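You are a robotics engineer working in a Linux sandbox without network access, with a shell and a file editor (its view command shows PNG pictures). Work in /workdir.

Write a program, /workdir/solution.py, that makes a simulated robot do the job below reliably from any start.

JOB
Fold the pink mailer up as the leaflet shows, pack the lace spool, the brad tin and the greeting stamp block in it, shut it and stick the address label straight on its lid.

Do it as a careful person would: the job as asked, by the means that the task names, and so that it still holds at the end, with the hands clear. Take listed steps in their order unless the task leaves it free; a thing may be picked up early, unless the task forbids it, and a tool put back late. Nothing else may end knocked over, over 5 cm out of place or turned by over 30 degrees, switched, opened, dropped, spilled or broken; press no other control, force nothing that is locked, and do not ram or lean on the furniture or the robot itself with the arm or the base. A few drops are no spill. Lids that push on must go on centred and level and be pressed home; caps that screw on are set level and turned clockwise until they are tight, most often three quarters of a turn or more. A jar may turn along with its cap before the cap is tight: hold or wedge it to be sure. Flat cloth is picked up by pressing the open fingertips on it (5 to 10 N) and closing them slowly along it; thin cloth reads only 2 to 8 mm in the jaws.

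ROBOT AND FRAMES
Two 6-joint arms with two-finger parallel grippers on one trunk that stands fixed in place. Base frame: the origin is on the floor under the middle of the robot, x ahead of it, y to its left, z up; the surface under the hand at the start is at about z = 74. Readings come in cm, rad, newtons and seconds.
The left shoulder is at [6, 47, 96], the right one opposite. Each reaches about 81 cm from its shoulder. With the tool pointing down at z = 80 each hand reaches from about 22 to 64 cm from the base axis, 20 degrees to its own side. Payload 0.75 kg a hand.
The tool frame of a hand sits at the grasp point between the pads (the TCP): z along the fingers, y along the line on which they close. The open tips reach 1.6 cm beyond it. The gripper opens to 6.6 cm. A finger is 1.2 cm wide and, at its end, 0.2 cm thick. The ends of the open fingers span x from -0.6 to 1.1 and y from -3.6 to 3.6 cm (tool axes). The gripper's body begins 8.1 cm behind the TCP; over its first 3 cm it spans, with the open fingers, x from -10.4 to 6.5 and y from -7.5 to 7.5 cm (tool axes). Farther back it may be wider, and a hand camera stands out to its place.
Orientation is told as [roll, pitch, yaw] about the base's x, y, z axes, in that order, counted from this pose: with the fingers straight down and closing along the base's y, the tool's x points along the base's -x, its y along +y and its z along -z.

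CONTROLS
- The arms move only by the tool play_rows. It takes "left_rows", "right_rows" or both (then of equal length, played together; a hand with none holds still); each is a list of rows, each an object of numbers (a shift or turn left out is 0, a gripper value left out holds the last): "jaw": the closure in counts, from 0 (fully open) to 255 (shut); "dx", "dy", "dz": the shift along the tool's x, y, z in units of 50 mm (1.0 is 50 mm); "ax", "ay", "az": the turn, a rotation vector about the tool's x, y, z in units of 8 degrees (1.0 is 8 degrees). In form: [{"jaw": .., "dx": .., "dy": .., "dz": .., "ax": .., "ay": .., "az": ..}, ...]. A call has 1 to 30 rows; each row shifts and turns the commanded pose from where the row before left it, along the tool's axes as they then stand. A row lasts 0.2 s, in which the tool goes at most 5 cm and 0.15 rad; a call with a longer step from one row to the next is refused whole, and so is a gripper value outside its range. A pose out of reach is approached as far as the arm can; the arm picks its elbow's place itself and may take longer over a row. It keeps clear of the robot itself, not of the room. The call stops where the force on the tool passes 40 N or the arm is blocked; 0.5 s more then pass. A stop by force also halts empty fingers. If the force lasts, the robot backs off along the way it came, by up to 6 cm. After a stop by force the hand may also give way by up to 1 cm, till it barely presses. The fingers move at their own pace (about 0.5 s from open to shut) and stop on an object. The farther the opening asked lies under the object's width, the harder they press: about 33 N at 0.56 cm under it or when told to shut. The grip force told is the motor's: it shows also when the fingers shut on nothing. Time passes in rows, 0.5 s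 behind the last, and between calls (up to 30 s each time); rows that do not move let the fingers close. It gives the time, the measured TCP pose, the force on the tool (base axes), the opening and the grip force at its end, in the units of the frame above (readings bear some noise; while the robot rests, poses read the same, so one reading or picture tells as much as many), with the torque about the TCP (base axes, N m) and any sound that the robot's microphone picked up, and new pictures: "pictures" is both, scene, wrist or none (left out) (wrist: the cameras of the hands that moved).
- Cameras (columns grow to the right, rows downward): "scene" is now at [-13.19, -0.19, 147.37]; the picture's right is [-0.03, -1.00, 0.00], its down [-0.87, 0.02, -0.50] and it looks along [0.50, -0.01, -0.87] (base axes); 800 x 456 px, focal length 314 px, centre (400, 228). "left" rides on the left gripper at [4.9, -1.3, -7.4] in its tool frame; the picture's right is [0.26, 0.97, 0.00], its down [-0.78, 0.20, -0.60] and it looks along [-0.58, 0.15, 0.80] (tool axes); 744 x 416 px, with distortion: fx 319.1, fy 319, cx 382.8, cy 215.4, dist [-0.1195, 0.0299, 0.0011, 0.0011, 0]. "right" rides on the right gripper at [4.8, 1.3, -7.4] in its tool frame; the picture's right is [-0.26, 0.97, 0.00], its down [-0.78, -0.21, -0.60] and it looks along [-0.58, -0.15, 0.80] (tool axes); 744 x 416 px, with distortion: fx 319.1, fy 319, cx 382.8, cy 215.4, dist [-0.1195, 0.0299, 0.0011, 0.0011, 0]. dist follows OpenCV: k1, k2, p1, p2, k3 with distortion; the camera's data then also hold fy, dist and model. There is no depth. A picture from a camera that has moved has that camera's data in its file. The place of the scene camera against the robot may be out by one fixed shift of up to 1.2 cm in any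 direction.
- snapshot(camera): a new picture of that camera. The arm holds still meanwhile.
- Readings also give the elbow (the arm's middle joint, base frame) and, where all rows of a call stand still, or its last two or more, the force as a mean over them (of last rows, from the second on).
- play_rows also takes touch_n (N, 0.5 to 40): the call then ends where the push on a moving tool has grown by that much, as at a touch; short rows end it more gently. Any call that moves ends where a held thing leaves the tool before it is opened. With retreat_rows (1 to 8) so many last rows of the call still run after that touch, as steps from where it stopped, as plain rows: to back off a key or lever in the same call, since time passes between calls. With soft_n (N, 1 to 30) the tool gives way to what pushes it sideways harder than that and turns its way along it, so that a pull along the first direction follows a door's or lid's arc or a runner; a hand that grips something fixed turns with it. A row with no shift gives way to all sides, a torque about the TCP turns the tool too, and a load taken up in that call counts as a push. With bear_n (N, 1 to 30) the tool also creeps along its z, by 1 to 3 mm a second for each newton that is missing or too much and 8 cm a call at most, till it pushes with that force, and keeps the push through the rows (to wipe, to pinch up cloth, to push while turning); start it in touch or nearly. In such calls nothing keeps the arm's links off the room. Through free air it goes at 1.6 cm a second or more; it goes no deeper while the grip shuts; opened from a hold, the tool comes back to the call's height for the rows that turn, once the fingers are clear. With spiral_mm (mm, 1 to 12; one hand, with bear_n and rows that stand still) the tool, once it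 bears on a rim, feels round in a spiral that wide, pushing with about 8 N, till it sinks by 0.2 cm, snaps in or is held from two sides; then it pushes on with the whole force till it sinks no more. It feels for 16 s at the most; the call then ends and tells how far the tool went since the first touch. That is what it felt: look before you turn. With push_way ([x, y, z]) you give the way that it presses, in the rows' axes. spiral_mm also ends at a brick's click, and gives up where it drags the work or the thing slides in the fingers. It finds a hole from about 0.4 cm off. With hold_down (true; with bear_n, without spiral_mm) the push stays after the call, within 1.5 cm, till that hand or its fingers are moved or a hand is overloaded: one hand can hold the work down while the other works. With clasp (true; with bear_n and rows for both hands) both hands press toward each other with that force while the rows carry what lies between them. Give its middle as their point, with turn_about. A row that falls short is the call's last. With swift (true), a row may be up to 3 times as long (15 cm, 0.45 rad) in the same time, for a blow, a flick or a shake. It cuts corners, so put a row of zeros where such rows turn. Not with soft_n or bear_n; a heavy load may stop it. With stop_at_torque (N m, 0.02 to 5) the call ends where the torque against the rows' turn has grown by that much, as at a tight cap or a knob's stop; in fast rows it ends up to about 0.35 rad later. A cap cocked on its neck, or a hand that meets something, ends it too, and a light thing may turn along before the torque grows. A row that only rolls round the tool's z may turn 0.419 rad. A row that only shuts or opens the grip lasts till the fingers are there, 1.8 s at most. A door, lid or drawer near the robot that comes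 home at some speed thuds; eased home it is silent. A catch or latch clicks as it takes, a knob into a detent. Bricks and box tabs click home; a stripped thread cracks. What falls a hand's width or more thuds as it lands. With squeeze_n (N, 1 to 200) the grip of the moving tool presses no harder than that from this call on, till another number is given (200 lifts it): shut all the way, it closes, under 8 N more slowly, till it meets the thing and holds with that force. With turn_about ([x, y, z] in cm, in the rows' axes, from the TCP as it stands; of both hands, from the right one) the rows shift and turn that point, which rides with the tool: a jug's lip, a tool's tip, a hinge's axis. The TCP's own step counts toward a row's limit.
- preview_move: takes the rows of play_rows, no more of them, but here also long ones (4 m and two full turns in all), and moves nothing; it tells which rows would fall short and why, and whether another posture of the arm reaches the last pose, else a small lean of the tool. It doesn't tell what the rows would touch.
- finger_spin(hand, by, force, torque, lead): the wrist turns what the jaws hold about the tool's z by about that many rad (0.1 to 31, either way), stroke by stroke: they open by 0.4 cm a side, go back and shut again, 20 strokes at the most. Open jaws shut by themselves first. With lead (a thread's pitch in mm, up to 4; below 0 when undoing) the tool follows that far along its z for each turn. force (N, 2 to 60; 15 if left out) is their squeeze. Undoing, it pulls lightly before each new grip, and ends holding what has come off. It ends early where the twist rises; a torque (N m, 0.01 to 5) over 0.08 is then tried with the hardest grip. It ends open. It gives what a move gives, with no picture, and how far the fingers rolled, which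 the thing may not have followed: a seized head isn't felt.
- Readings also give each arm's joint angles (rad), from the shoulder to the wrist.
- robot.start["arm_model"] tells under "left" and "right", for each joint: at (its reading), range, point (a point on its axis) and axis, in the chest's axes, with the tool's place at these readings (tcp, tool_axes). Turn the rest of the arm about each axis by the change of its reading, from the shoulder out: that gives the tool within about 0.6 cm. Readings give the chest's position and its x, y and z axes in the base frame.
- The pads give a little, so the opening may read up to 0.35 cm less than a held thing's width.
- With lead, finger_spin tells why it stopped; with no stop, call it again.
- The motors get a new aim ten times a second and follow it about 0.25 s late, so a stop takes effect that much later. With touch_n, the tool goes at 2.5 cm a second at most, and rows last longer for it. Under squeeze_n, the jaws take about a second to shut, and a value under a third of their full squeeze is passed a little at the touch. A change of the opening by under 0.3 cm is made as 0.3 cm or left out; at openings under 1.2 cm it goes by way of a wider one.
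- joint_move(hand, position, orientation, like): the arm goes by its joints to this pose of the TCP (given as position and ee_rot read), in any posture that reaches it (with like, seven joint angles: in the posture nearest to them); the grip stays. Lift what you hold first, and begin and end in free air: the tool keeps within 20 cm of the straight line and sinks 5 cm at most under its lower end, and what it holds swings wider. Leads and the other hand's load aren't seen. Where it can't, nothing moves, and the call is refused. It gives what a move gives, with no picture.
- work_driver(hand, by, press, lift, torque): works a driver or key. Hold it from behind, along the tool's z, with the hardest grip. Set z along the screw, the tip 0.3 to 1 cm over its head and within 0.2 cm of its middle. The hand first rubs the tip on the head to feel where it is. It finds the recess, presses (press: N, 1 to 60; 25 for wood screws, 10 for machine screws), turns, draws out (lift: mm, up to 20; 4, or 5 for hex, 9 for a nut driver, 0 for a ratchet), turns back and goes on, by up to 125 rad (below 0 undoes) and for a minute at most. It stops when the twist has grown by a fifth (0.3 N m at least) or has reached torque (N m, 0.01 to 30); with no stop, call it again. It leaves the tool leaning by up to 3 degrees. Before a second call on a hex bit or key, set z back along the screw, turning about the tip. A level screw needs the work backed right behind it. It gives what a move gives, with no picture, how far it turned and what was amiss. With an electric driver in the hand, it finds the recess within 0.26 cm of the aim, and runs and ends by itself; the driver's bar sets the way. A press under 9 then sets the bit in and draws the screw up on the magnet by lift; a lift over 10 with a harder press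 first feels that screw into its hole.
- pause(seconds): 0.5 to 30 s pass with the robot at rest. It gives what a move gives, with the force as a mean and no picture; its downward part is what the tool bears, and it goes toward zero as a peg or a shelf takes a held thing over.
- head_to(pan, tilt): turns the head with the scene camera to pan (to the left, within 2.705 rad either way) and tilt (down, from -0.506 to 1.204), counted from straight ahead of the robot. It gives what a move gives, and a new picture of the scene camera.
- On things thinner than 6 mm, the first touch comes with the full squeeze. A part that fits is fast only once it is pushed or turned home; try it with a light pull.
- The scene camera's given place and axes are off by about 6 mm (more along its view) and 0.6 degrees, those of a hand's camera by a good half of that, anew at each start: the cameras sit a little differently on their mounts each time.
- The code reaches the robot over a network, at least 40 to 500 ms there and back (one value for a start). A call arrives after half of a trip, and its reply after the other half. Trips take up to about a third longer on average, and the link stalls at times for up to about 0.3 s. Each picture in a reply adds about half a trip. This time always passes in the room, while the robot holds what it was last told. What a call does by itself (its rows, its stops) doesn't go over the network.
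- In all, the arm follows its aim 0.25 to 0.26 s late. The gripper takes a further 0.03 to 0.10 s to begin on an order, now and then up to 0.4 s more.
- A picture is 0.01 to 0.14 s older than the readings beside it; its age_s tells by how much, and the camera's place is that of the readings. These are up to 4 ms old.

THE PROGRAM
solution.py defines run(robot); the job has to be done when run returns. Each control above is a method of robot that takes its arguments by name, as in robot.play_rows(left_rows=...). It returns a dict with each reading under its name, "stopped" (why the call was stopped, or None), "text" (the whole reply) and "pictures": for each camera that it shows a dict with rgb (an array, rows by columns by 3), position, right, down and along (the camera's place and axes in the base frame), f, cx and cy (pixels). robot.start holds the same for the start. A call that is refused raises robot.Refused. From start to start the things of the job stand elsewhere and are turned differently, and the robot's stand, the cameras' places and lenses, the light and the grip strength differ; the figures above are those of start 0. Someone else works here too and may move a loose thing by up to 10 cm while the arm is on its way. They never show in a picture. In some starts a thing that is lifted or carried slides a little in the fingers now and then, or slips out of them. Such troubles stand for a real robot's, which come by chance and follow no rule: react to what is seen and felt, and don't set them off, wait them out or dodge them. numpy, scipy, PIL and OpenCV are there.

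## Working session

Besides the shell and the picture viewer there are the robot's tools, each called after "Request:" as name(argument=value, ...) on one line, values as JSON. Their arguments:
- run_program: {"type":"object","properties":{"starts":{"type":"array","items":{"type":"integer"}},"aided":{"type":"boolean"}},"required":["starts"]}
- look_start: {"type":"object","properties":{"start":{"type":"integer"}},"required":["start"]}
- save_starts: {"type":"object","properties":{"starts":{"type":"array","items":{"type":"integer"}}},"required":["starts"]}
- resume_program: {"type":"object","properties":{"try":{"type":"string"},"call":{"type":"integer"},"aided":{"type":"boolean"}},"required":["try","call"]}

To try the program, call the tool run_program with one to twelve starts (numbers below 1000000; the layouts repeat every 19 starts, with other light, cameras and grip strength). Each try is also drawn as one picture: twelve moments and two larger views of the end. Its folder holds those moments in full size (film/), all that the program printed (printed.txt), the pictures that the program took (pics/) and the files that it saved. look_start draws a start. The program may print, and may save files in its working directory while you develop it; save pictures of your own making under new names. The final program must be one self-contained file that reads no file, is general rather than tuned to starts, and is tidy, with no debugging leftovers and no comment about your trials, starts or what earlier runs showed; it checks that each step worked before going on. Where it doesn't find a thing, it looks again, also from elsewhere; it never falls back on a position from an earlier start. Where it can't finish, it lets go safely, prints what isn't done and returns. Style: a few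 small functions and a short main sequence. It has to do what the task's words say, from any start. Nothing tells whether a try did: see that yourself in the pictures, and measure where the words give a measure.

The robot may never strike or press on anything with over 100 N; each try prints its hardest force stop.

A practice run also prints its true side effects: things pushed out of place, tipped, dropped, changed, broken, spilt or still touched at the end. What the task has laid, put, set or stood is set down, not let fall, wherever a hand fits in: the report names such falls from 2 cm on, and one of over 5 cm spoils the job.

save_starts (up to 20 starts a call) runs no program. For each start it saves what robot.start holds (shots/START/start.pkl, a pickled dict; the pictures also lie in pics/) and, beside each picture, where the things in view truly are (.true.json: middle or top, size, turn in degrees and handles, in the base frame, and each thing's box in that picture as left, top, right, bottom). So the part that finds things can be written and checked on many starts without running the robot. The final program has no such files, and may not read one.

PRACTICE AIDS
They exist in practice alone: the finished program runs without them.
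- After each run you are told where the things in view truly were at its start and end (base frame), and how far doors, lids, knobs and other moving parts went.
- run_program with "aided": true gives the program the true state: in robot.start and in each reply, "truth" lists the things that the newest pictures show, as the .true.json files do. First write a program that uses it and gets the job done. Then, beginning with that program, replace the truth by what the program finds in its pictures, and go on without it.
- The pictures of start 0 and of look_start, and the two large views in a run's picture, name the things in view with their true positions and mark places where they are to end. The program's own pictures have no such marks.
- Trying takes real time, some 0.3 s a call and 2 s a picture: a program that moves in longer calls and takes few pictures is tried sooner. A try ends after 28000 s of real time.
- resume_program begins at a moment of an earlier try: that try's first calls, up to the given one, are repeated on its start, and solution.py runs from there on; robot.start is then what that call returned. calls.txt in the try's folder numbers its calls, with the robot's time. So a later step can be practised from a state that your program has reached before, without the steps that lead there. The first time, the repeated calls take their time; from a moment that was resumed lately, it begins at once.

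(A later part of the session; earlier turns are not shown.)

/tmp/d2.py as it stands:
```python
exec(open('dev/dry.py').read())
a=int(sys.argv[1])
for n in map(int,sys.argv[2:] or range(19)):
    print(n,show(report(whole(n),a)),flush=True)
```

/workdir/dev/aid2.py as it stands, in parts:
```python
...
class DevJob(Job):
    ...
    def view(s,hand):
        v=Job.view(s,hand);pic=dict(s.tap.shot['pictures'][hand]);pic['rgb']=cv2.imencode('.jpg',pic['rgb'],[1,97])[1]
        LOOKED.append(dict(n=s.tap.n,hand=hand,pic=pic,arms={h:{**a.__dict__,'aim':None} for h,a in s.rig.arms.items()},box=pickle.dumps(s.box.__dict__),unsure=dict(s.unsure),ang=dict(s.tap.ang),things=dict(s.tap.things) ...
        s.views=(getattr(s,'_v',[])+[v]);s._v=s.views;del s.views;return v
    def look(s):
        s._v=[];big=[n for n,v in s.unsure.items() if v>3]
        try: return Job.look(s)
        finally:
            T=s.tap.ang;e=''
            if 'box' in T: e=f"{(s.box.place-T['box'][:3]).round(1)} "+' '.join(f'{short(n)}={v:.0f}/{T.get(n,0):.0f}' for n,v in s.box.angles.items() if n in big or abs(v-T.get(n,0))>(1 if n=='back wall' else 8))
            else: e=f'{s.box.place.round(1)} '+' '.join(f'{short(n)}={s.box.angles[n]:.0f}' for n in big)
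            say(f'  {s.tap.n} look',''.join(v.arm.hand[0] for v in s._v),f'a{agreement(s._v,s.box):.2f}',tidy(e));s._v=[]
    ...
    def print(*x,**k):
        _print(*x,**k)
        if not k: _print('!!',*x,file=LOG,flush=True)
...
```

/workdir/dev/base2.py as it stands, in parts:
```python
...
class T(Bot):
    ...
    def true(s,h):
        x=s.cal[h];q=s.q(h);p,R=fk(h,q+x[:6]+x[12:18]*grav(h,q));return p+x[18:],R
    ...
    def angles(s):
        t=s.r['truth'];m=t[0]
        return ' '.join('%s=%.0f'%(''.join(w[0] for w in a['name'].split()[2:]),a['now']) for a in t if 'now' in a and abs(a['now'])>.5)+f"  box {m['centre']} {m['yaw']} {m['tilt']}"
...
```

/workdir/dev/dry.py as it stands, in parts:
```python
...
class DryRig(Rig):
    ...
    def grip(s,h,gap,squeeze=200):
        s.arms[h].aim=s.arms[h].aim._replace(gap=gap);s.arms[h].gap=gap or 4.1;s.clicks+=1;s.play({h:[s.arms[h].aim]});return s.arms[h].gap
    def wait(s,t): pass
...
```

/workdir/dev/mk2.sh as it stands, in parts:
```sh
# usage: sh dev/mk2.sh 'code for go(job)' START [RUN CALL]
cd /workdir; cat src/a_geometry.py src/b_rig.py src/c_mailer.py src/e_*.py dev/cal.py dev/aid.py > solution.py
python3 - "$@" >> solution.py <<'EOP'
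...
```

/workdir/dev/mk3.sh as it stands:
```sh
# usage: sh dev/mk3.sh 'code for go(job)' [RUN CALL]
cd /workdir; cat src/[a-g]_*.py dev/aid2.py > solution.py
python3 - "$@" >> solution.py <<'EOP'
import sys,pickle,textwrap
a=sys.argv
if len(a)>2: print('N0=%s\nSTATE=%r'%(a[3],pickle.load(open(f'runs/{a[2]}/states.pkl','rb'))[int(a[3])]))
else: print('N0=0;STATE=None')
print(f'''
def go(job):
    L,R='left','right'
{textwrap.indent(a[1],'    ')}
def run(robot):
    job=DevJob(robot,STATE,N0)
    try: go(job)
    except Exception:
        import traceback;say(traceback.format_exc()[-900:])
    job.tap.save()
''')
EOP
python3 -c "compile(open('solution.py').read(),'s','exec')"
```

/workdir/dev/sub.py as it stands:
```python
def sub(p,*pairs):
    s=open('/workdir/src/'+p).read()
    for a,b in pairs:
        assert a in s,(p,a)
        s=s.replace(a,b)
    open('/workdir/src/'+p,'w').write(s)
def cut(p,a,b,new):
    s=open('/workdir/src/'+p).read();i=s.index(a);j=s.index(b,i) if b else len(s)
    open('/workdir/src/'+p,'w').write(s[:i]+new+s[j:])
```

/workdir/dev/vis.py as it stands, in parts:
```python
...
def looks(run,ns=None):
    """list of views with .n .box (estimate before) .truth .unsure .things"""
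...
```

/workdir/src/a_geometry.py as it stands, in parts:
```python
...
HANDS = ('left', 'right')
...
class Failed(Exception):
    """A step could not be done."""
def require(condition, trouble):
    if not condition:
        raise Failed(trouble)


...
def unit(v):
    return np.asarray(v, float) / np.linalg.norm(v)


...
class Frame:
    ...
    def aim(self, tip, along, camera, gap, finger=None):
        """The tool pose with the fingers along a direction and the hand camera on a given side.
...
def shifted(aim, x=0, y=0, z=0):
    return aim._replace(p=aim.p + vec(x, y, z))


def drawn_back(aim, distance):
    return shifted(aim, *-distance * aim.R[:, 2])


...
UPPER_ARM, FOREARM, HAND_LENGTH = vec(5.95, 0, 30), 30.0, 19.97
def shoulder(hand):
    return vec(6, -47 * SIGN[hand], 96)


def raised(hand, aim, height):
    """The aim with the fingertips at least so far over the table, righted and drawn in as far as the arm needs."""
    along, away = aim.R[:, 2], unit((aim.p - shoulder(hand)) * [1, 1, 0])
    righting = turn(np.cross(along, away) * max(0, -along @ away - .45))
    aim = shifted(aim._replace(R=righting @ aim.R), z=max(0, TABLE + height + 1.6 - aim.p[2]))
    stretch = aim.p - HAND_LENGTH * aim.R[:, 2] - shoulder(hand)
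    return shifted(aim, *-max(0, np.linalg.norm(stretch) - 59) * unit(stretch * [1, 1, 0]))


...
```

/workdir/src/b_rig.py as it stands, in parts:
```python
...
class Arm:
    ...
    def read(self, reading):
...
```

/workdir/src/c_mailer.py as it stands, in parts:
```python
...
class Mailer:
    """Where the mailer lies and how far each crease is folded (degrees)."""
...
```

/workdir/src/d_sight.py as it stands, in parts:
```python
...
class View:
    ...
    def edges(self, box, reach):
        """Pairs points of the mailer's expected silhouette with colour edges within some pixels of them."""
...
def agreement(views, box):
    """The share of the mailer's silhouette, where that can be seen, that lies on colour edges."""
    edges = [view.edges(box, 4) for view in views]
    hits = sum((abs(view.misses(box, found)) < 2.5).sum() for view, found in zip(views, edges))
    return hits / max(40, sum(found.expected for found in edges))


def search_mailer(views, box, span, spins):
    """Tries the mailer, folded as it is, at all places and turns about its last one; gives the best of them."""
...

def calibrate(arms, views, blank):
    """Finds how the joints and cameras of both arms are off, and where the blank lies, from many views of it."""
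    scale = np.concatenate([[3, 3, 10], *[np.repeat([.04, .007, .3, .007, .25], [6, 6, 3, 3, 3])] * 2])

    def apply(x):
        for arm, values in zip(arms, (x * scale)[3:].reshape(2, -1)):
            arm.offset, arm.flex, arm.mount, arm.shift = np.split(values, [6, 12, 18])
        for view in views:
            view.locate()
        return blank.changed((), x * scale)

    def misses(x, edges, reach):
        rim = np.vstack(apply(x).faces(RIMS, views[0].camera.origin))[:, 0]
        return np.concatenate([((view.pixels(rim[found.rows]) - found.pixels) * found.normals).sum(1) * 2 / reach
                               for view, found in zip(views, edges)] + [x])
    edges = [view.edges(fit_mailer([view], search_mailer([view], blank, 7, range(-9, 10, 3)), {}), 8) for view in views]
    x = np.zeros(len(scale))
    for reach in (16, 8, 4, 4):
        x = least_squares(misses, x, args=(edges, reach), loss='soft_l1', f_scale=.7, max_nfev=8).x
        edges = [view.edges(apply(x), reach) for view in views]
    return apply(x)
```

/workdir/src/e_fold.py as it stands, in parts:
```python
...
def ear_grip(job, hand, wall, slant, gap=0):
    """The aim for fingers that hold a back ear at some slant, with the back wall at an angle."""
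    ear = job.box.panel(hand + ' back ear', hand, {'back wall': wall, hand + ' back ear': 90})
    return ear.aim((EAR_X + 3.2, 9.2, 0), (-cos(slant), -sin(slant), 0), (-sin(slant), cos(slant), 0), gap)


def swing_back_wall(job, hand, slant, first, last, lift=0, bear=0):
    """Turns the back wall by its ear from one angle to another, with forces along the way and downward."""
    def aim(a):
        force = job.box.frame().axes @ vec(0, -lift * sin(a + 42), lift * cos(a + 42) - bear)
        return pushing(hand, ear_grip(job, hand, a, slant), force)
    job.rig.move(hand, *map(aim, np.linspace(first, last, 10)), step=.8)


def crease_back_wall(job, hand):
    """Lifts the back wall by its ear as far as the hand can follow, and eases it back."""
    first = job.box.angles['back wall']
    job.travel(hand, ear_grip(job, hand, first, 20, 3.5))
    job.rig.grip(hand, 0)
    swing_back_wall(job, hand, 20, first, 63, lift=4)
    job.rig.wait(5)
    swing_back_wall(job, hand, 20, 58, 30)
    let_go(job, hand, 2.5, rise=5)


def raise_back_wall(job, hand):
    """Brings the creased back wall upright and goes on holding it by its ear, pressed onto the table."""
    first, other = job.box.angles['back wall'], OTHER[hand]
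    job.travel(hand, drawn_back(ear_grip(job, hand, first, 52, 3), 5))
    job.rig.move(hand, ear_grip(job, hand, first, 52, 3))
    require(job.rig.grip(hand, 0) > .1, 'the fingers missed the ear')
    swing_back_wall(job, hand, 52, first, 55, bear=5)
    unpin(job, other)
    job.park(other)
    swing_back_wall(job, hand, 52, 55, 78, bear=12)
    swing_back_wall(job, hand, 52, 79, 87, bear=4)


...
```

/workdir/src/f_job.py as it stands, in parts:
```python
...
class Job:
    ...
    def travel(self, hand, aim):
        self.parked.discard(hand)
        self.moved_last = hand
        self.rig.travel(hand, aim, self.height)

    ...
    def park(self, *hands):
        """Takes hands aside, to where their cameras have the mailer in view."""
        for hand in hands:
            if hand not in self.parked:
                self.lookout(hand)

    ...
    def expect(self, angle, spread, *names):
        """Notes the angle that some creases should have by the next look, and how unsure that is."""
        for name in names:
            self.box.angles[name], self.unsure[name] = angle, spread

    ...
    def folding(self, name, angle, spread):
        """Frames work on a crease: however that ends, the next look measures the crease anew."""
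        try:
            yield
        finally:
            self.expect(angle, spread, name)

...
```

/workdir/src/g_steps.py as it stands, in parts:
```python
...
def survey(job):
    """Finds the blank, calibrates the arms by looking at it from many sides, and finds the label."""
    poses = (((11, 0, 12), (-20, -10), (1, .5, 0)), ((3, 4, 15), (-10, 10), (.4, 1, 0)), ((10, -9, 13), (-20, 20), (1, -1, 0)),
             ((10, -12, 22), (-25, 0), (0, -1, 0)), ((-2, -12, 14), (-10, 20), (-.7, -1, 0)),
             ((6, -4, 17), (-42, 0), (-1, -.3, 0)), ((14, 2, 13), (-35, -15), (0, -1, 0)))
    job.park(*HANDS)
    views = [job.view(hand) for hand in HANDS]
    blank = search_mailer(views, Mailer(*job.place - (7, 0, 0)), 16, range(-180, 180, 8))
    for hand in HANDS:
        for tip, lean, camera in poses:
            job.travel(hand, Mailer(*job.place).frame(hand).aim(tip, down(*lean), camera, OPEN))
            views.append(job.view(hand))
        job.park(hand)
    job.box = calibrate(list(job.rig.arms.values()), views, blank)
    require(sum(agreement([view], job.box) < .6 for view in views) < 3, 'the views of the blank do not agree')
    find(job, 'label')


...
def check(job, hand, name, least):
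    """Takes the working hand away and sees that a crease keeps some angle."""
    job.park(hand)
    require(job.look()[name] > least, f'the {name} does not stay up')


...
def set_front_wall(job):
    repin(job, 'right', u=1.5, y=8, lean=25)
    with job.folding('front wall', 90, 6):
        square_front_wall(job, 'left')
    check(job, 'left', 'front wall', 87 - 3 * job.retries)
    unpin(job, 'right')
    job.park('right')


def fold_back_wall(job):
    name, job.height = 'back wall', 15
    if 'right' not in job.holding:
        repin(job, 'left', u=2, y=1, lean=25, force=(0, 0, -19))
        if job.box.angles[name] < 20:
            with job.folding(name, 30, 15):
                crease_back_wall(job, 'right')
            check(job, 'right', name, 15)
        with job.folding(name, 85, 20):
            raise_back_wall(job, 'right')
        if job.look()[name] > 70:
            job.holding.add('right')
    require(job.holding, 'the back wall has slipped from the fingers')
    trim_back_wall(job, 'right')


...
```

```bash
cd /workdir; cat > /tmp/e.py <<'E'
exec(open('dev/sub.py').read())
sub('a_geometry.py',('''def raised(hand, aim, height):''','''def overstretch(hand, aim):
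    """By how much the wrist would be farther from the shoulder than is good for the arm, and which way."""
    stretch = aim.p - HAND_LENGTH * aim.R[:, 2] - shoulder(hand)
    return max(0, np.linalg.norm(stretch) - 59) * unit(stretch * [1, 1, 0])


def raised(hand, aim, height):'''),
('''    stretch = aim.p - HAND_LENGTH * aim.R[:, 2] - shoulder(hand)
    return shifted(aim, *-max(0, np.linalg.norm(stretch) - 59) * unit(stretch * [1, 1, 0]))''','''    return shifted(aim, *-overstretch(hand, aim))'''))
sub('d_sight.py',('''def calibrate(arms, views, blank):
    """Finds how the joints and cameras of both arms are off, and where the blank lies, from many views of it."""
''','''def calibrate(arms, views, guess):
    """Finds how the joints and cameras of both arms are off, and where the blank lies, from many views of it."""
    blank = search_mailer(views, guess, 16, range(-72, 73, 8))
'''),
('''        edges = [view.edges(apply(x), reach) for view in views]
    return apply(x)''','''        edges = [view.edges(apply(x), reach) for view in views]
    found = apply(x)
    if sum(agreement([view], found) < .6 for view in views) > 2:
        apply(0 * x)
        raise Failed('the views of the blank do not agree')
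    return found'''))
sub('g_steps.py',('''    blank = search_mailer(views, Mailer(*job.place - (7, 0, 0)), 16, range(-180, 180, 8))
''',''),('''views, blank)
    require(sum(agreement([view], job.box) < .6 for view in views) < 3, 'the views of the blank do not agree')
''','''views, Mailer(*job.place - (7, 0, 0)))
'''),
('''        if job.box.angles[name] < 20:
            with job.folding(name, 30, 15):
                crease_back_wall(job, 'right')
            check(job, 'right', name, 15)
''','''        for _ in range(2):
            if overstretch('right', ear_grip(job, 'right', job.box.angles[name], 52)).any():
                with job.folding(name, 30, 15):
                    crease_back_wall(job, 'right')
                check(job, 'right', name, 15)
'''),
('''    job.park('right')
    require(job.look()['lid'] > 85, 'the lid does not stay shut')
    job.expect(90, 0, 'tuck flap', 'left lid wing', 'right lid wing')
''','''    check(job, 'right', 'lid', 85)
    job.expect(90, 0, 'lid', 'tuck flap', 'left lid wing', 'right lid wing')
'''),
('''    job.park('right')
    require(job.look()['lid'] > 85, 'the lid does not stay shut')
    require(abs''','''    job.expect(90, 8, 'lid')
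    check(job, 'right', 'lid', 85)
    require(abs'''),
("f'the {name} does not stay up'","f'the {name} springs back too far'"))
sub('e_fold.py',('''    job.travel(hand, ear_grip(job, hand, first, 20, 3.5))
    job.rig.grip(hand, 0)
    swing_back_wall(job, hand, 20, first, 63, lift=4)
    job.rig.wait(5)
    swing_back_wall(job, hand, 20, 58, 30)
''','''    slant = np.interp(first, (0, 25), (20, 26))
    job.travel(hand, ear_grip(job, hand, first, slant, 3.5))
    job.rig.grip(hand, 0)
    swing_back_wall(job, hand, slant, first, slant + 43, lift=4)
    job.rig.wait(5)
    swing_back_wall(job, hand, slant, slant + 38, slant + 10)
'''),
('''    job.travel(hand, drawn_back(ear_grip(job, hand, first, 52, 3), 5))''','''    job.travel(hand, raised(hand, drawn_back(ear_grip(job, hand, first, 52, 3), 5), 0))'''))
E
python3 /tmp/e.py; cat > /tmp/q3.py <<'E'
exec(open('dev/vis.py').read())
for run in '083_start37 083_start22 083_start23 081_start9 080_start1 080_start5 079_start2 081_start18'.split():
    V=looks(run,range(0,39))[:16]
    arms={h:[v.arm for v in V if v.hand==h][0] for h in HANDS}
    for v in V: v.arm=arms[v.hand]
    t=time.time()
    blank=search_mailer(V,Mailer(30.1,-6,-90),16,range(-72,73,8));t1=time.time()-t
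    box=calibrate(list(arms.values()),V,Mailer(30.1,-6,-90));print(run,blank.place,box.place,V[-1].truth.place,round(min(agreement([v],box) for v in V),2),round(t1,1),round(time.time()-t-t1,1),flush=True)
E
python3 /tmp/q3.py; python3 - <<'E'
import json,glob
for n in range(19):
    for f in glob.glob(f'/workdir/shots/{n}/pics/*.true.json'):
        T=[x for x in json.load(open(f))['things'] if x['name']=='pink mailer']
        if T: print(n,T[0]['centre'][:2],T[0]['yaw'],end='; ');break
E
```

```text
083_start37 [ 26.1  -4.  -82. ] [ 25.84  -4.24 -87.2 ] [ 26.2  -3.9 -86. ] 0.83 5.5 11.6
083_start22 [ 31.1  -3.  -90. ] [ 30.97  -2.61 -91.36] [ 31.2  -2.5 -92. ] 0.92 5.2 11.5
083_start23 [ 32.1 -10.  -74. ] [ 31.37  -9.48 -78.08] [ 31.7  -9.6 -78. ] 0.9 5.2 11.3
081_start9 [  29.1  -13.  -106. ] [  30.9   -11.19 -107.12] [  30.3  -11.5 -107. ] 0.87 5.5 11.4
080_start1 [  32.1   -7.  -130. ] [  33.62   -5.95 -127.13] [  33.2   -6.1 -127. ] 0.9 5.2 10.4
080_start5 [  28.1   -3.  -122. ] [  28.87   -3.78 -118.32] [  28.7   -3.7 -118. ] 0.72 4.6 11.2
079_start2 [ 28.1  -5.  -66. ] [ 28.3   -4.43 -64.7 ] [ 28.   -4.6 -65. ] 0.9 5.4 11.7
081_start18 [ 25.1  -4.  -82. ] [ 25.7   -4.21 -87.08] [ 26.2  -3.9 -86. ] 0.8 5.7 11.4
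0 [31.5, -7.0] -54.0; 1 [33.2, -6.1] -127.0; 2 [28.0, -4.6] -65.0; 3 [31.2, -2.5] -92.0; 4 [31.7, -9.6] -78.0; 5 [28.7, -3.7] -118.0; 6 [27.6, -1.4] -75.0; 7 [27.9, -1.7] -64.0; 8 [26.3, -1.1] -110.0; 9 [30.3, -11.5] -107.0; 10 [29.2, 0.9] -130.0; 11 [29.9, -6.8] -101.0; 12 [25.0, -5.9] -91.0; 13 [22.6, 3.3] -79.0; 14 [30.9, -3.5] -83.0; 15 [31.2, -8.0] -115.0; 16 [30.7, -4.6] -79.0; 17 [32.9, -7.7] -63.0; 18 [26.2, -3.9] -86.0; 
```

```bash
cd /workdir; sh dev/mk3.sh 'steps(job)'; python3 /tmp/d2.py 8 3 2>&1 | cut -c1-900
```

```text
3 10l hold_side* low=1.0,liw=1.0,lwt=1.2; 11l lookout* tf=1.0; 14l hold_front* lfe=1.0,low=1.0,lwt=0.6,liw=0.6; 15r pinch_wing* rlw=0.9; 16r hold_front* tf=-0.0,rlw=-0.1,rfe=1.0,row=1.0,rwt=0.6,riw=0.6; 16l pinch_wing* llw=0.9; 17r close_lid* tf=1.0
```

Request:
run_program(starts=[25,26,27,29,30,31,32,33,34,35,36,47], aided=true)

```text
start 25: the program ran to its end; ended at 1079 s after 458 calls; force stops 0; side effects: none; picture: runs/084_start25/film.png
truly, at the start (base frame, cm): pink mailer middle [27.6, -1.4, 74.1], turned -75.0 degrees; lace spool middle [26.2, 35.4, 75.3], turned 85.0 degrees; pink mailer inside top [28.0, -1.3, 74.3], turned -75.0 degrees; brad tin middle [25.5, 26.0, 75.3], turned -95.0 degrees; greeting stamp block middle [30.8, 30.3, 75.3], turned -95.0 degrees; address label middle [37.7, 29.8, 82.0], turned -95.0 degrees; pink mailer left outer wall middle [24.4, 10.7, 74.1], turned to -0.0 degrees (shut 90.0, open 0.0); pink mailer left back ear middle [33.1, 11.9, 74.1], turned to 0.0 degrees (shut 90.0, open 0.0); pink mailer back wall middle [36.1, 0.9, 74.1], turned to -0.0 degrees (shut 90.0, open 0.0); brick chimney middle [40.5, 41.5, 75.7], turned -82.0 degrees; pink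 mailer left wall top middle [23.5, 14.1, 74.1], turned to 0.0 degrees (shut 90.0, open 0.0); little street lamp middle [47.0, 43.0, 77.8], turned 90.0 degrees; little shop counter middle [41.0, 49.5, 75.7], turned -85.0 degrees; pink mailer front wall middle [19.1, -3.6, 74.1], turned to 0.0 degrees (shut 90.0, open 0.0); pink mailer left inner wall middle [22.7, 17.4, 74.1], turned to 0.0 degrees (shut 90.0, open 0.0); label feeder middle [41.7, 29.5, 78.2], turned -95.0 degrees
truly, at the end (base frame, cm): pink mailer middle [39.5, 1.1, 74.1], turned -94.0 degrees; address label middle [39.3, -0.9, 80.4], turned -94.0 degrees; label feeder middle [41.8, 29.4, 78.2], turned -94.0 degrees; pink mailer left wall top middle [40.2, 10.1, 80.5], turned to 88.5 degrees (shut 90.0, open 0.0); pink mailer right wall top middle [38.9, -7.9, 80.5], turned to 82.2 degrees (shut 90.0, open 0.0); pink mailer left outer wall middle [40.2, 10.4, 77.3], turned to 89.6 degrees (shut 90.0, open 0.0); brown project board middle [35.7, 29.9, 74.2], turned -94.0 degrees; pink mailer right outer wall middle [38.8, -8.3, 77.3], turned to 89.6 degrees (shut 90.0, open 0.0); pink mailer left inner wall middle [40.2, 9.7, 77.4], turned to 90.9 degrees (shut 90.0, open 0.0); pink mailer left lid wing middle [40.2, 8.7, 78.0], turned to 102.9 degrees (shut 90.0, open 0.0); pink mailer right inner wall middle [38.9, -7.5, 77.4], turned to 97.1 degrees (shut 90.0, open 0.0); pink mailer right lid wing middle [39.1, -6.6, 77.9], turned to 102.8 degrees (shut 90.0, open 0.0); pink t-shirt middle [40.8, -40.4, 77.3], its own corners (two of the hem, then the upper outer ends) [[38.4, -43.3, 74.1], [39.4, -37.4, 74.1], [37.8, -31.5, 74.1], [45.4, -45.0, 74.1]], the middle of its top edge [42.2,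 -37.7, 80.0], 19% lying open; pink mailer lid middle [39.6, 1.1, 80.2], turned to 91.5 degrees (shut 90.0, open 0.0); brick chimney middle [40.5, 41.5, 75.7], turned -82.0 degrees; little street lamp middle [47.0, 43.0, 77.8], turned 90.0 degrees
truly, parts that move: pink mailer left outer wall turns from 90 (shut) to 0 (open) degrees: -0 at the start, -0 to 90.4 on the way, 89.6 at the end; pink mailer left back ear turns from 90 (shut) to 0 (open) degrees: 0 at the start, 0 to 155.6 on the way, 89.5 at the end; pink mailer back wall turns from 90 (shut) to 0 (open) degrees: -0 at the start, -0 to 91.2 on the way, 90.9 at the end; pink mailer left wall top turns from 90 (shut) to 0 (open) degrees: 0 at the start, 0 to 98.6 on the way, 88.5 at the end; pink mailer front wall turns from 90 (shut) to 0 (open) degrees: 0 at the start, 0 to 156.3 on the way, 89.3 at the end; pink mailer left inner wall turns from 90 (shut) to 0 (open) degrees: 0 at the start, 0 to 110.3 on the way, 90.9 at the end; pink mailer left lid wing turns from 90 (shut) to 0 (open) degrees: 0 at the start, 0 to 172 on the way, 102.9 at the end; pink mailer lid turns from 90 (shut) to 0 (open) degrees: -0 at the start, -1.5 to 91.5 on the way, 91.5 at the end
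the label: the label is not where it should be

start 26: the program ran to its end; ended at 1103 s after 468 calls; force stops 0; side effects: none; picture: runs/084_start26/film.png
truly, at the start (base frame, cm): pink mailer middle [27.9, -1.7, 74.1], turned -64.0 degrees; lace spool middle [29.5, 39.1, 75.3], turned 83.0 degrees; pink mailer inside top [28.2, -1.5, 74.3], turned -64.0 degrees; brad tin middle [28.4, 29.8, 75.3], turned -97.0 degrees; greeting stamp block middle [33.9, 33.9, 75.3], turned -97.0 degrees; address label middle [40.7, 33.1, 82.0], turned -97.0 degrees; pink mailer back wall middle [35.8, 2.2, 74.1], turned to -0.0 degrees (shut 90.0, open 0.0); pink mailer lid middle [43.5, 6.1, 74.1], turned to -0.0 degrees (shut 90.0, open 0.0); pink mailer right back ear middle [40.7, -8.1, 74.1], turned to 0.0 degrees (shut 90.0, open 0.0); pink mailer left back ear middle [30.5, 12.5, 74.1], turned to 0.0 degrees (shut 90.0, open 0.0); pink mailer right lid wing middle [48.2, -3.3, 74.1], turned to 0.0 degrees (shut 90.0, open 0.0); pink mailer right outer wall middle [33.4, -12.9, 74.1], turned to -0.0 degrees (shut 90.0, open 0.0); pink mailer left lid wing middle [38.8, 15.5, 74.1], turned to 0.0 degrees (shut 90.0, open 0.0); pink mailer left outer wall middle [22.3, 9.5, 74.1], turned to -0.0 degrees (shut 90.0, open 0.0); pink mailer front wall middle [20.0, -5.6, 74.1], turned to 0.0 degrees (shut 90.0, open 0.0); pink mailer right wall top middle [35.0, -16.0, 74.1], turned to 0.0 degrees (shut 90.0, open 0.0)
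truly, at the end (base frame, cm): address label middle [37.4, -1.0, 80.4], turned -90.0 degrees; pink mailer left wall top middle [37.4, 9.8, 80.5], turned to 87.4 degrees (shut 90.0, open 0.0); pink mailer right wall top middle [37.0, -8.2, 80.5], turned to 90.3 degrees (shut 90.0, open 0.0); label feeder middle [44.9, 32.5, 78.2], turned -96.0 degrees; pink mailer left outer wall middle [37.4, 10.1, 77.3], turned to 89.6 degrees (shut 90.0, open 0.0); pink mailer left inner wall middle [37.4, 9.4, 77.4], turned to 92.0 degrees (shut 90.0, open 0.0); pink mailer left lid wing middle [37.5, 8.5, 78.0], turned to 102.8 degrees (shut 90.0, open 0.0); pink mailer right outer wall middle [37.0, -8.6, 77.3], turned to 89.6 degrees (shut 90.0, open 0.0); pink mailer right inner wall middle [37.0, -7.9, 77.3], turned to 89.0 degrees (shut 90.0, open 0.0); pink mailer right lid wing middle [37.2, -6.9, 77.9], turned to 102.8 degrees (shut 90.0, open 0.0); brown project board middle [38.8, 33.2, 74.2], turned -96.0 degrees; pink t-shirt middle [45.9, -35.5, 77.0], its own corners (two of the hem, then the upper outer ends) [[43.4, -38.3, 74.1], [44.5, -32.4, 74.1], [42.4, -23.3, 74.6], [50.4, -40.0, 74.1]], the middle of its top edge [47.5, -32.8, 79.1], 20% lying open; pink mailer lid middle [37.3, 0.8, 80.2], turned to 91.5 degrees (shut 90.0, open 0.0); pink mailer back wall middle [42.8, 0.7, 77.3], turned to 90.9 degrees (shut 90.0, open 0.0); pink mailer front wall middle [31.5, 0.9, 77.3], turned to 89.4 degrees (shut 90.0, open 0.0); brick chimney middle [45.5, 46.5, 75.7], turned -82.0 degrees
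truly, parts that move: pink mailer back wall turns from 90 (shut) to 0 (open) degrees: -0 at the start, -0 to 91.2 on the way, 90.9 at the end; pink mailer lid turns from 90 (shut) to 0 (open) degrees: -0 at the start, -2.1 to 91.5 on the way, 91.5 at the end; pink mailer right back ear turns from 90 (shut) to 0 (open) degrees: 0 at the start, 0 to 155.9 on the way, 89.5 at the end; pink mailer left back ear turns from 90 (shut) to 0 (open) degrees: 0 at the start, 0 to 154.3 on the way, 89.5 at the end; pink mailer right lid wing turns from 90 (shut) to 0 (open) degrees: 0 at the start, -12 to 172 on the way, 102.8 at the end; pink mailer right outer wall turns from 90 (shut) to 0 (open) degrees: -0 at the start, -0 to 90.4 on the way, 89.6 at the end; pink mailer left lid wing turns from 90 (shut) to 0 (open) degrees: 0 at the start, 0 to 172 on the way, 102.8 at the end; pink mailer left outer wall turns from 90 (shut) to 0 (open) degrees: -0 at the start, -0 to 90.4 on the way, 89.6 at the end
packing the stamp block: the fingers do not get round the stamp block

start 27: the program ran to its end; ended at 1099 s after 456 calls; force stops 1, the hardest at 48 N; side effects: none; picture: runs/084_start27/film.png
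truly, at the start (base frame, cm): pink mailer middle [26.3, -1.1, 74.1], turned -110.0 degrees; lace spool middle [30.7, 39.5, 75.3], turned 84.0 degrees; pink mailer inside top [26.7, -1.3, 74.3], turned -110.0 degrees; brad tin middle [29.7, 30.1, 75.3], turned -96.0 degrees; greeting stamp block middle [35.2, 34.2, 75.3], turned -96.0 degrees; address label middle [42.0, 33.5, 82.0], turned -96.0 degrees; pink mailer left outer wall middle [30.6, 10.6, 74.1], turned to -0.0 degrees (shut 90.0, open 0.0); pink mailer back wall middle [34.6, -4.1, 74.1], turned to -0.0 degrees (shut 90.0, open 0.0); pink mailer left back ear middle [38.4, 6.7, 74.1], turned to 0.0 degrees (shut 90.0, open 0.0); pink mailer front wall middle [18.1, 1.9, 74.1], turned to 0.0 degrees (shut 90.0, open 0.0); pink mailer left wall top middle [31.8, 13.9, 74.1], turned to 0.0 degrees (shut 90.0, open 0.0); pink mailer left front ear middle [22.1, 12.6, 74.1], turned to -0.0 degrees (shut 90.0, open 0.0); brick chimney middle [40.5, 46.5, 75.7], turned -82.0 degrees; pink mailer left inner wall middle [33.0, 17.1, 74.1], turned to 0.0 degrees (shut 90.0, open 0.0); little street lamp middle [47.0, 48.0, 77.8], turned 90.0 degrees; pink mailer right outer wall middle [22.1, -12.9, 74.1], turned to -0.0 degrees (shut 90.0, open 0.0)
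truly, at the end (base frame, cm): pink mailer middle [37.0, 0.5, 74.1], turned -89.0 degrees; address label middle [37.4, -1.4, 80.4], turned -88.0 degrees; pink mailer left wall top middle [36.9, 9.5, 80.5], turned to 85.2 degrees (shut 90.0, open 0.0); pink mailer right wall top middle [37.1, -8.6, 80.5], turned to 75.9 degrees (shut 90.0, open 0.0); label feeder middle [46.2, 33.0, 78.2], turned -96.0 degrees; pink t-shirt middle [40.8, -35.4, 77.2], its own corners (two of the hem, then the upper outer ends) [[38.4, -38.3, 74.1], [39.4, -32.4, 74.1], [38.3, -23.3, 75.2], [45.4, -40.0, 74.1]], the middle of its top edge [42.2, -33.2, 79.8], 20% lying open; pink mailer left outer wall middle [36.9, 9.8, 77.3], turned to 89.6 degrees (shut 90.0, open 0.0); pink mailer right outer wall middle [37.1, -8.9, 77.3], turned to 89.7 degrees (shut 90.0, open 0.0); pink mailer right inner wall middle [37.1, -8.2, 77.5], turned to 103.3 degrees (shut 90.0, open 0.0); pink mailer left inner wall middle [36.9, 9.1, 77.4], turned to 94.1 degrees (shut 90.0, open 0.0); pink mailer left lid wing middle [37.0, 8.1, 78.0], turned to 102.9 degrees (shut 90.0, open 0.0); pink mailer right lid wing middle [37.2, -7.2, 77.9], turned to 102.8 degrees (shut 90.0, open 0.0); brown project board middle [40.2, 33.6, 74.2], turned -96.0 degrees; pink mailer lid middle [37.1, 0.5, 80.2], turned to 91.5 degrees (shut 90.0, open 0.0); pink mailer back wall middle [42.6, 0.5, 77.3], turned to 90.9 degrees (shut 90.0, open 0.0); pink mailer tuck flap middle [31.6, 0.4, 77.2], turned to 88.1 degrees (shut 90.0, open 0.0)
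truly, parts that move: pink mailer left outer wall turns from 90 (shut) to 0 (open) degrees: -0 at the start, -0 to 90.4 on the way, 89.6 at the end; pink mailer back wall turns from 90 (shut) to 0 (open) degrees: -0 at the start, -0 to 91.2 on the way, 90.9 at the end; pink mailer left back ear turns from 90 (shut) to 0 (open) degrees: 0 at the start, 0 to 153.3 on the way, 89.5 at the end; pink mailer front wall turns from 90 (shut) to 0 (open) degrees: 0 at the start, 0 to 154.3 on the way, 89.4 at the end; pink mailer left wall top turns from 90 (shut) to 0 (open) degrees: 0 at the start, 0 to 98.3 on the way, 85.2 at the end; pink mailer left front ear turns from 90 (shut) to 0 (open) degrees: -0 at the start, -56.7 to 150.7 on the way, 89.5 at the end; pink mailer left inner wall turns from 90 (shut) to 0 (open) degrees: 0 at the start, 0 to 110.8 on the way, 94.1 at the end; pink mailer right outer wall turns from 90 (shut) to 0 (open) degrees: -0 at the start, -0 to 90.2 on the way, 89.7 at the end

start 29: the program ran to its end; ended at 1134 s after 480 calls; force stops 2, the hardest at 42 N; side effects: none; picture: runs/084_start29/film.png
truly, at the start (base frame, cm): pink mailer middle [29.2, 0.9, 74.1], turned -130.0 degrees; lace spool middle [34.9, 35.1, 75.3], turned 87.0 degrees; pink mailer inside top [29.6, 0.7, 74.3], turned -130.0 degrees; brad tin middle [34.5, 25.7, 75.3], turned -93.0 degrees; greeting stamp block middle [39.7, 30.2, 75.3], turned -93.0 degrees; address label middle [46.5, 29.9, 82.0], turned -93.0 degrees; pink mailer back wall middle [36.0, -4.7, 74.1], turned to -0.0 degrees (shut 90.0, open 0.0); pink mailer left back ear middle [43.2, 4.3, 74.1], turned to 0.0 degrees (shut 90.0, open 0.0); pink mailer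 left outer wall middle [37.2, 10.6, 74.1], turned to -0.0 degrees (shut 90.0, open 0.0); pink mailer lid middle [42.7, -10.2, 74.1], turned to -0.0 degrees (shut 90.0, open 0.0); pink mailer left wall top middle [39.4, 13.3, 74.1], turned to 0.0 degrees (shut 90.0, open 0.0); pink mailer front wall middle [22.5, 6.5, 74.1], turned to 0.0 degrees (shut 90.0, open 0.0); pink mailer left lid wing middle [49.4, -2.1, 74.1], turned to 0.0 degrees (shut 90.0, open 0.0); pink mailer right back ear middle [28.6, -13.5, 74.1], turned to 0.0 degrees (shut 90.0, open 0.0); pink mailer left front ear middle [29.9, 15.3, 74.1], turned to -0.0 degrees (shut 90.0, open 0.0); pink mailer left inner wall middle [41.6, 15.9, 74.1], turned to 0.0 degrees (shut 90.0, open 0.0)
truly, at the end (base frame, cm): address label middle [38.0, -1.5, 80.4], turned -91.0 degrees; pink mailer left wall top middle [37.9, 9.6, 80.5], turned to 82.0 degrees (shut 90.0, open 0.0); pink mailer right wall top middle [37.7, -8.5, 80.5], turned to 83.0 degrees (shut 90.0, open 0.0); label feeder middle [50.6, 29.7, 78.2], turned -93.0 degrees; pink mailer left outer wall middle [37.9, 9.9, 77.3], turned to 89.6 degrees (shut 90.0, open 0.0); pink mailer right outer wall middle [37.6, -8.8, 77.3], turned to 89.6 degrees (shut 90.0, open 0.0); pink mailer left inner wall middle [37.9, 9.2, 77.4], turned to 97.3 degrees (shut 90.0, open 0.0); pink mailer left lid wing middle [38.0, 8.2, 78.0], turned to 102.9 degrees (shut 90.0, open 0.0); pink mailer right inner wall middle [37.7, -8.1, 77.4], turned to 96.3 degrees (shut 90.0, open 0.0); pink mailer right lid wing middle [37.8, -7.1, 77.9], turned to 102.8 degrees (shut 90.0, open 0.0); brown project board middle [44.5, 30.0, 74.2], turned -93.0 degrees;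 pink t-shirt middle [45.8, -40.4, 77.3], its own corners (two of the hem, then the upper outer ends) [[43.4, -43.3, 74.1], [44.4, -37.4, 74.1], [42.8, -31.5, 74.1], [50.4, -45.0, 74.1]], the middle of its top edge [47.2, -37.7, 80.0], 19% lying open; pink mailer lid middle [37.8, 0.5, 80.2], turned to 91.5 degrees (shut 90.0, open 0.0); brick chimney middle [45.5, 41.5, 75.7], turned -82.0 degrees; pink mailer back wall middle [43.4, 0.5, 77.3], turned to 90.9 degrees (shut 90.0, open 0.0); pink mailer front wall middle [32.1, 0.6, 77.3], turned to 89.4 degrees (shut 90.0, open 0.0)
truly, parts that move: pink mailer back wall turns from 90 (shut) to 0 (open) degrees: -0 at the start, -0 to 91.2 on the way, 90.9 at the end; pink mailer left back ear turns from 90 (shut) to 0 (open) degrees: 0 at the start, 0 to 150.6 on the way, 89.5 at the end; pink mailer left outer wall turns from 90 (shut) to 0 (open) degrees: -0 at the start, -0 to 90.3 on the way, 89.6 at the end; pink mailer lid turns from 90 (shut) to 0 (open) degrees: -0 at the start, -1.1 to 91.5 on the way, 91.5 at the end; pink mailer left wall top turns from 90 (shut) to 0 (open) degrees: 0 at the start, 0 to 98.2 on the way, 82 at the end; pink mailer front wall turns from 90 (shut) to 0 (open) degrees: 0 at the start, 0 to 155.3 on the way, 89.4 at the end; pink mailer left lid wing turns from 90 (shut) to 0 (open) degrees: 0 at the start, 0 to 172 on the way, 102.9 at the end; pink mailer right back ear turns from 90 (shut) to 0 (open) degrees: 0 at the start, -0.1 to 154.6 on the way, 89.5 at the end
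the label: the label is not where it should be

start 30: the program ran to its end; ended at 1005 s after 443 calls; force stops 0; side effects: none; picture: runs/084_start30/film.png
truly, at the start (base frame, cm): pink mailer middle [29.9, -6.8, 74.1], turned -101.0 degrees; lace spool middle [39.3, 35.7, 75.3], turned 87.0 degrees; pink mailer inside top [30.3, -6.9, 74.3], turned -101.0 degrees; brad tin middle [38.8, 26.3, 75.3], turned -93.0 degrees; greeting stamp block middle [44.0, 30.7, 75.3], turned -93.0 degrees; address label middle [50.9, 30.4, 82.0], turned -93.0 degrees; pink mailer left back ear middle [40.5, 2.9, 74.1], turned to 0.0 degrees (shut 90.0, open 0.0); pink mailer left outer wall middle [32.2, 5.5, 74.1], turned to -0.0 degrees (shut 90.0, open 0.0); brick chimney middle [50.5, 41.5, 75.7], turned -82.0 degrees; label feeder middle [54.9, 30.1, 78.2], turned -93.0 degrees; pink mailer back wall middle [38.5, -8.4, 74.1], turned to -0.0 degrees (shut 90.0, open 0.0); little street lamp middle [57.0, 43.0, 77.8], turned 90.0 degrees; pink mailer left wall top middle [32.8, 8.9, 74.1], turned to 0.0 degrees (shut 90.0, open 0.0); brown project board middle [48.8, 30.5, 74.2], turned -93.0 degrees; little shop counter middle [51.0, 49.5, 75.7], turned -85.0 degrees; pink mailer left inner wall middle [33.4, 12.3, 74.1], turned to 0.0 degrees (shut 90.0, open 0.0)
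truly, at the end (base frame, cm): address label middle [36.4, -0.6, 80.4], turned -89.0 degrees; pink mailer left wall top middle [36.1, 10.3, 80.5], turned to 89.4 degrees (shut 90.0, open 0.0); pink mailer right wall top middle [36.2, -7.7, 80.5], turned to 89.3 degrees (shut 90.0, open 0.0); pink mailer left outer wall middle [36.1, 10.6, 77.3], turned to 89.6 degrees (shut 90.0, open 0.0); pink mailer left inner wall middle [36.1, 9.9, 77.4], turned to 89.9 degrees (shut 90.0, open 0.0); pink mailer left lid wing middle [36.2, 9.0, 78.0], turned to 102.8 degrees (shut 90.0, open 0.0); pink mailer right outer wall middle [36.2, -8.1, 77.3], turned to 89.6 degrees (shut 90.0, open 0.0); pink mailer right inner wall middle [36.2, -7.3, 77.4], turned to 90.0 degrees (shut 90.0, open 0.0); pink mailer right lid wing middle [36.3, -6.4, 77.9], turned to 102.8 degrees (shut 90.0, open 0.0); brown project board middle [48.9, 30.4, 74.2], turned -93.0 degrees; label feeder middle [55.0, 30.1, 78.2], turned -93.0 degrees; pink mailer lid middle [36.2, 1.3, 80.2], turned to 91.5 degrees (shut 90.0, open 0.0); pink mailer back wall middle [41.8, 1.3, 77.3], turned to 90.9 degrees (shut 90.0, open 0.0); pink t-shirt middle [50.8, -40.4, 77.3], its own corners (two of the hem, then the upper outer ends) [[48.4, -43.3, 74.1], [49.4, -37.4, 74.1], [47.8, -31.5, 74.1], [55.4, -45.0, 74.1]], the middle of its top edge [52.2, -37.7, 80.0], 19% lying open; pink mailer tuck flap middle [30.8, 1.3, 77.2], turned to 88.1 degrees (shut 90.0, open 0.0); pink mailer front wall middle [30.5, 1.3, 77.3], turned to 89.4 degrees (shut 90.0, open 0.0)
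truly, parts that move: pink mailer left back ear turns from 90 (shut) to 0 (open) degrees: 0 at the start, 0 to 155 on the way, 89.5 at the end; pink mailer left outer wall turns from 90 (shut) to 0 (open) degrees: -0 at the start, -0 to 90.4 on the way, 89.6 at the end; pink mailer back wall turns from 90 (shut) to 0 (open) degrees: -0 at the start, -0 to 91.2 on the way, 90.9 at the end; pink mailer left wall top turns from 90 (shut) to 0 (open) degrees: 0 at the start, 0 to 98.4 on the way, 89.4 at the end; pink mailer left inner wall turns from 90 (shut) to 0 (open) degrees: 0 at the start, 0 to 109.3 on the way, 89.9 at the end; pink mailer left front ear turns from 90 (shut) to 0 (open) degrees: -0 at the start, -59.5 to 150.7 on the way, 89.5 at the end; pink mailer left lid wing turns from 90 (shut) to 0 (open) degrees: 0 at the start, 0 to 172 on the way, 102.8 at the end; pink mailer front wall turns from 90 (shut) to 0 (open) degrees: -0 at the start, -0 to 155.2 on the way, 89.4 at the end

start 31: the program ran to its end; ended at 256 s after 134 calls; force stops 0; side effects: none; picture: runs/084_start31/film.png
truly, at the start (base frame, cm): pink mailer middle [25.0, -5.9, 74.1], turned -91.0 degrees; lace spool middle [35.8, 34.5, 75.3], turned 83.0 degrees; pink mailer inside top [25.4, -5.9, 74.3], turned -91.0 degrees; brad tin middle [34.6, 25.1, 75.3], turned -97.0 degrees; greeting stamp block middle [40.2, 29.2, 75.3], turned -97.0 degrees; address label middle [47.0, 28.3, 82.0], turned -97.0 degrees; pink mailer left back ear middle [33.8, 5.5, 74.1], turned to 0.0 degrees (shut 90.0, open 0.0); pink mailer back wall middle [33.8, -6.0, 74.1], turned to -0.0 degrees (shut 90.0, open 0.0); pink mailer left lid wing middle [42.6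, 4.4, 74.1], turned to 0.0 degrees (shut 90.0, open 0.0); pink mailer lid middle [42.4, -6.1, 74.1], turned to -0.0 degrees (shut 90.0, open 0.0); pink mailer left outer wall middle [25.2, 6.6, 74.1], turned to -0.0 degrees (shut 90.0, open 0.0); pink mailer left wall top middle [25.2, 10.1, 74.1], turned to 0.0 degrees (shut 90.0, open 0.0); pink mailer left inner wall middle [25.3, 13.5, 74.1], turned to 0.0 degrees (shut 90.0, open 0.0); pink mailer tuck flap middle [50.7, -6.3, 74.1], turned to -0.0 degrees (shut 90.0, open 0.0); pink mailer right back ear middle [33.5, -17.5, 74.1], turned to 0.0 degrees (shut 90.0, open 0.0); pink mailer right lid wing middle [42.3, -16.7, 74.1], turned to 0.0 degrees (shut 90.0, open 0.0)
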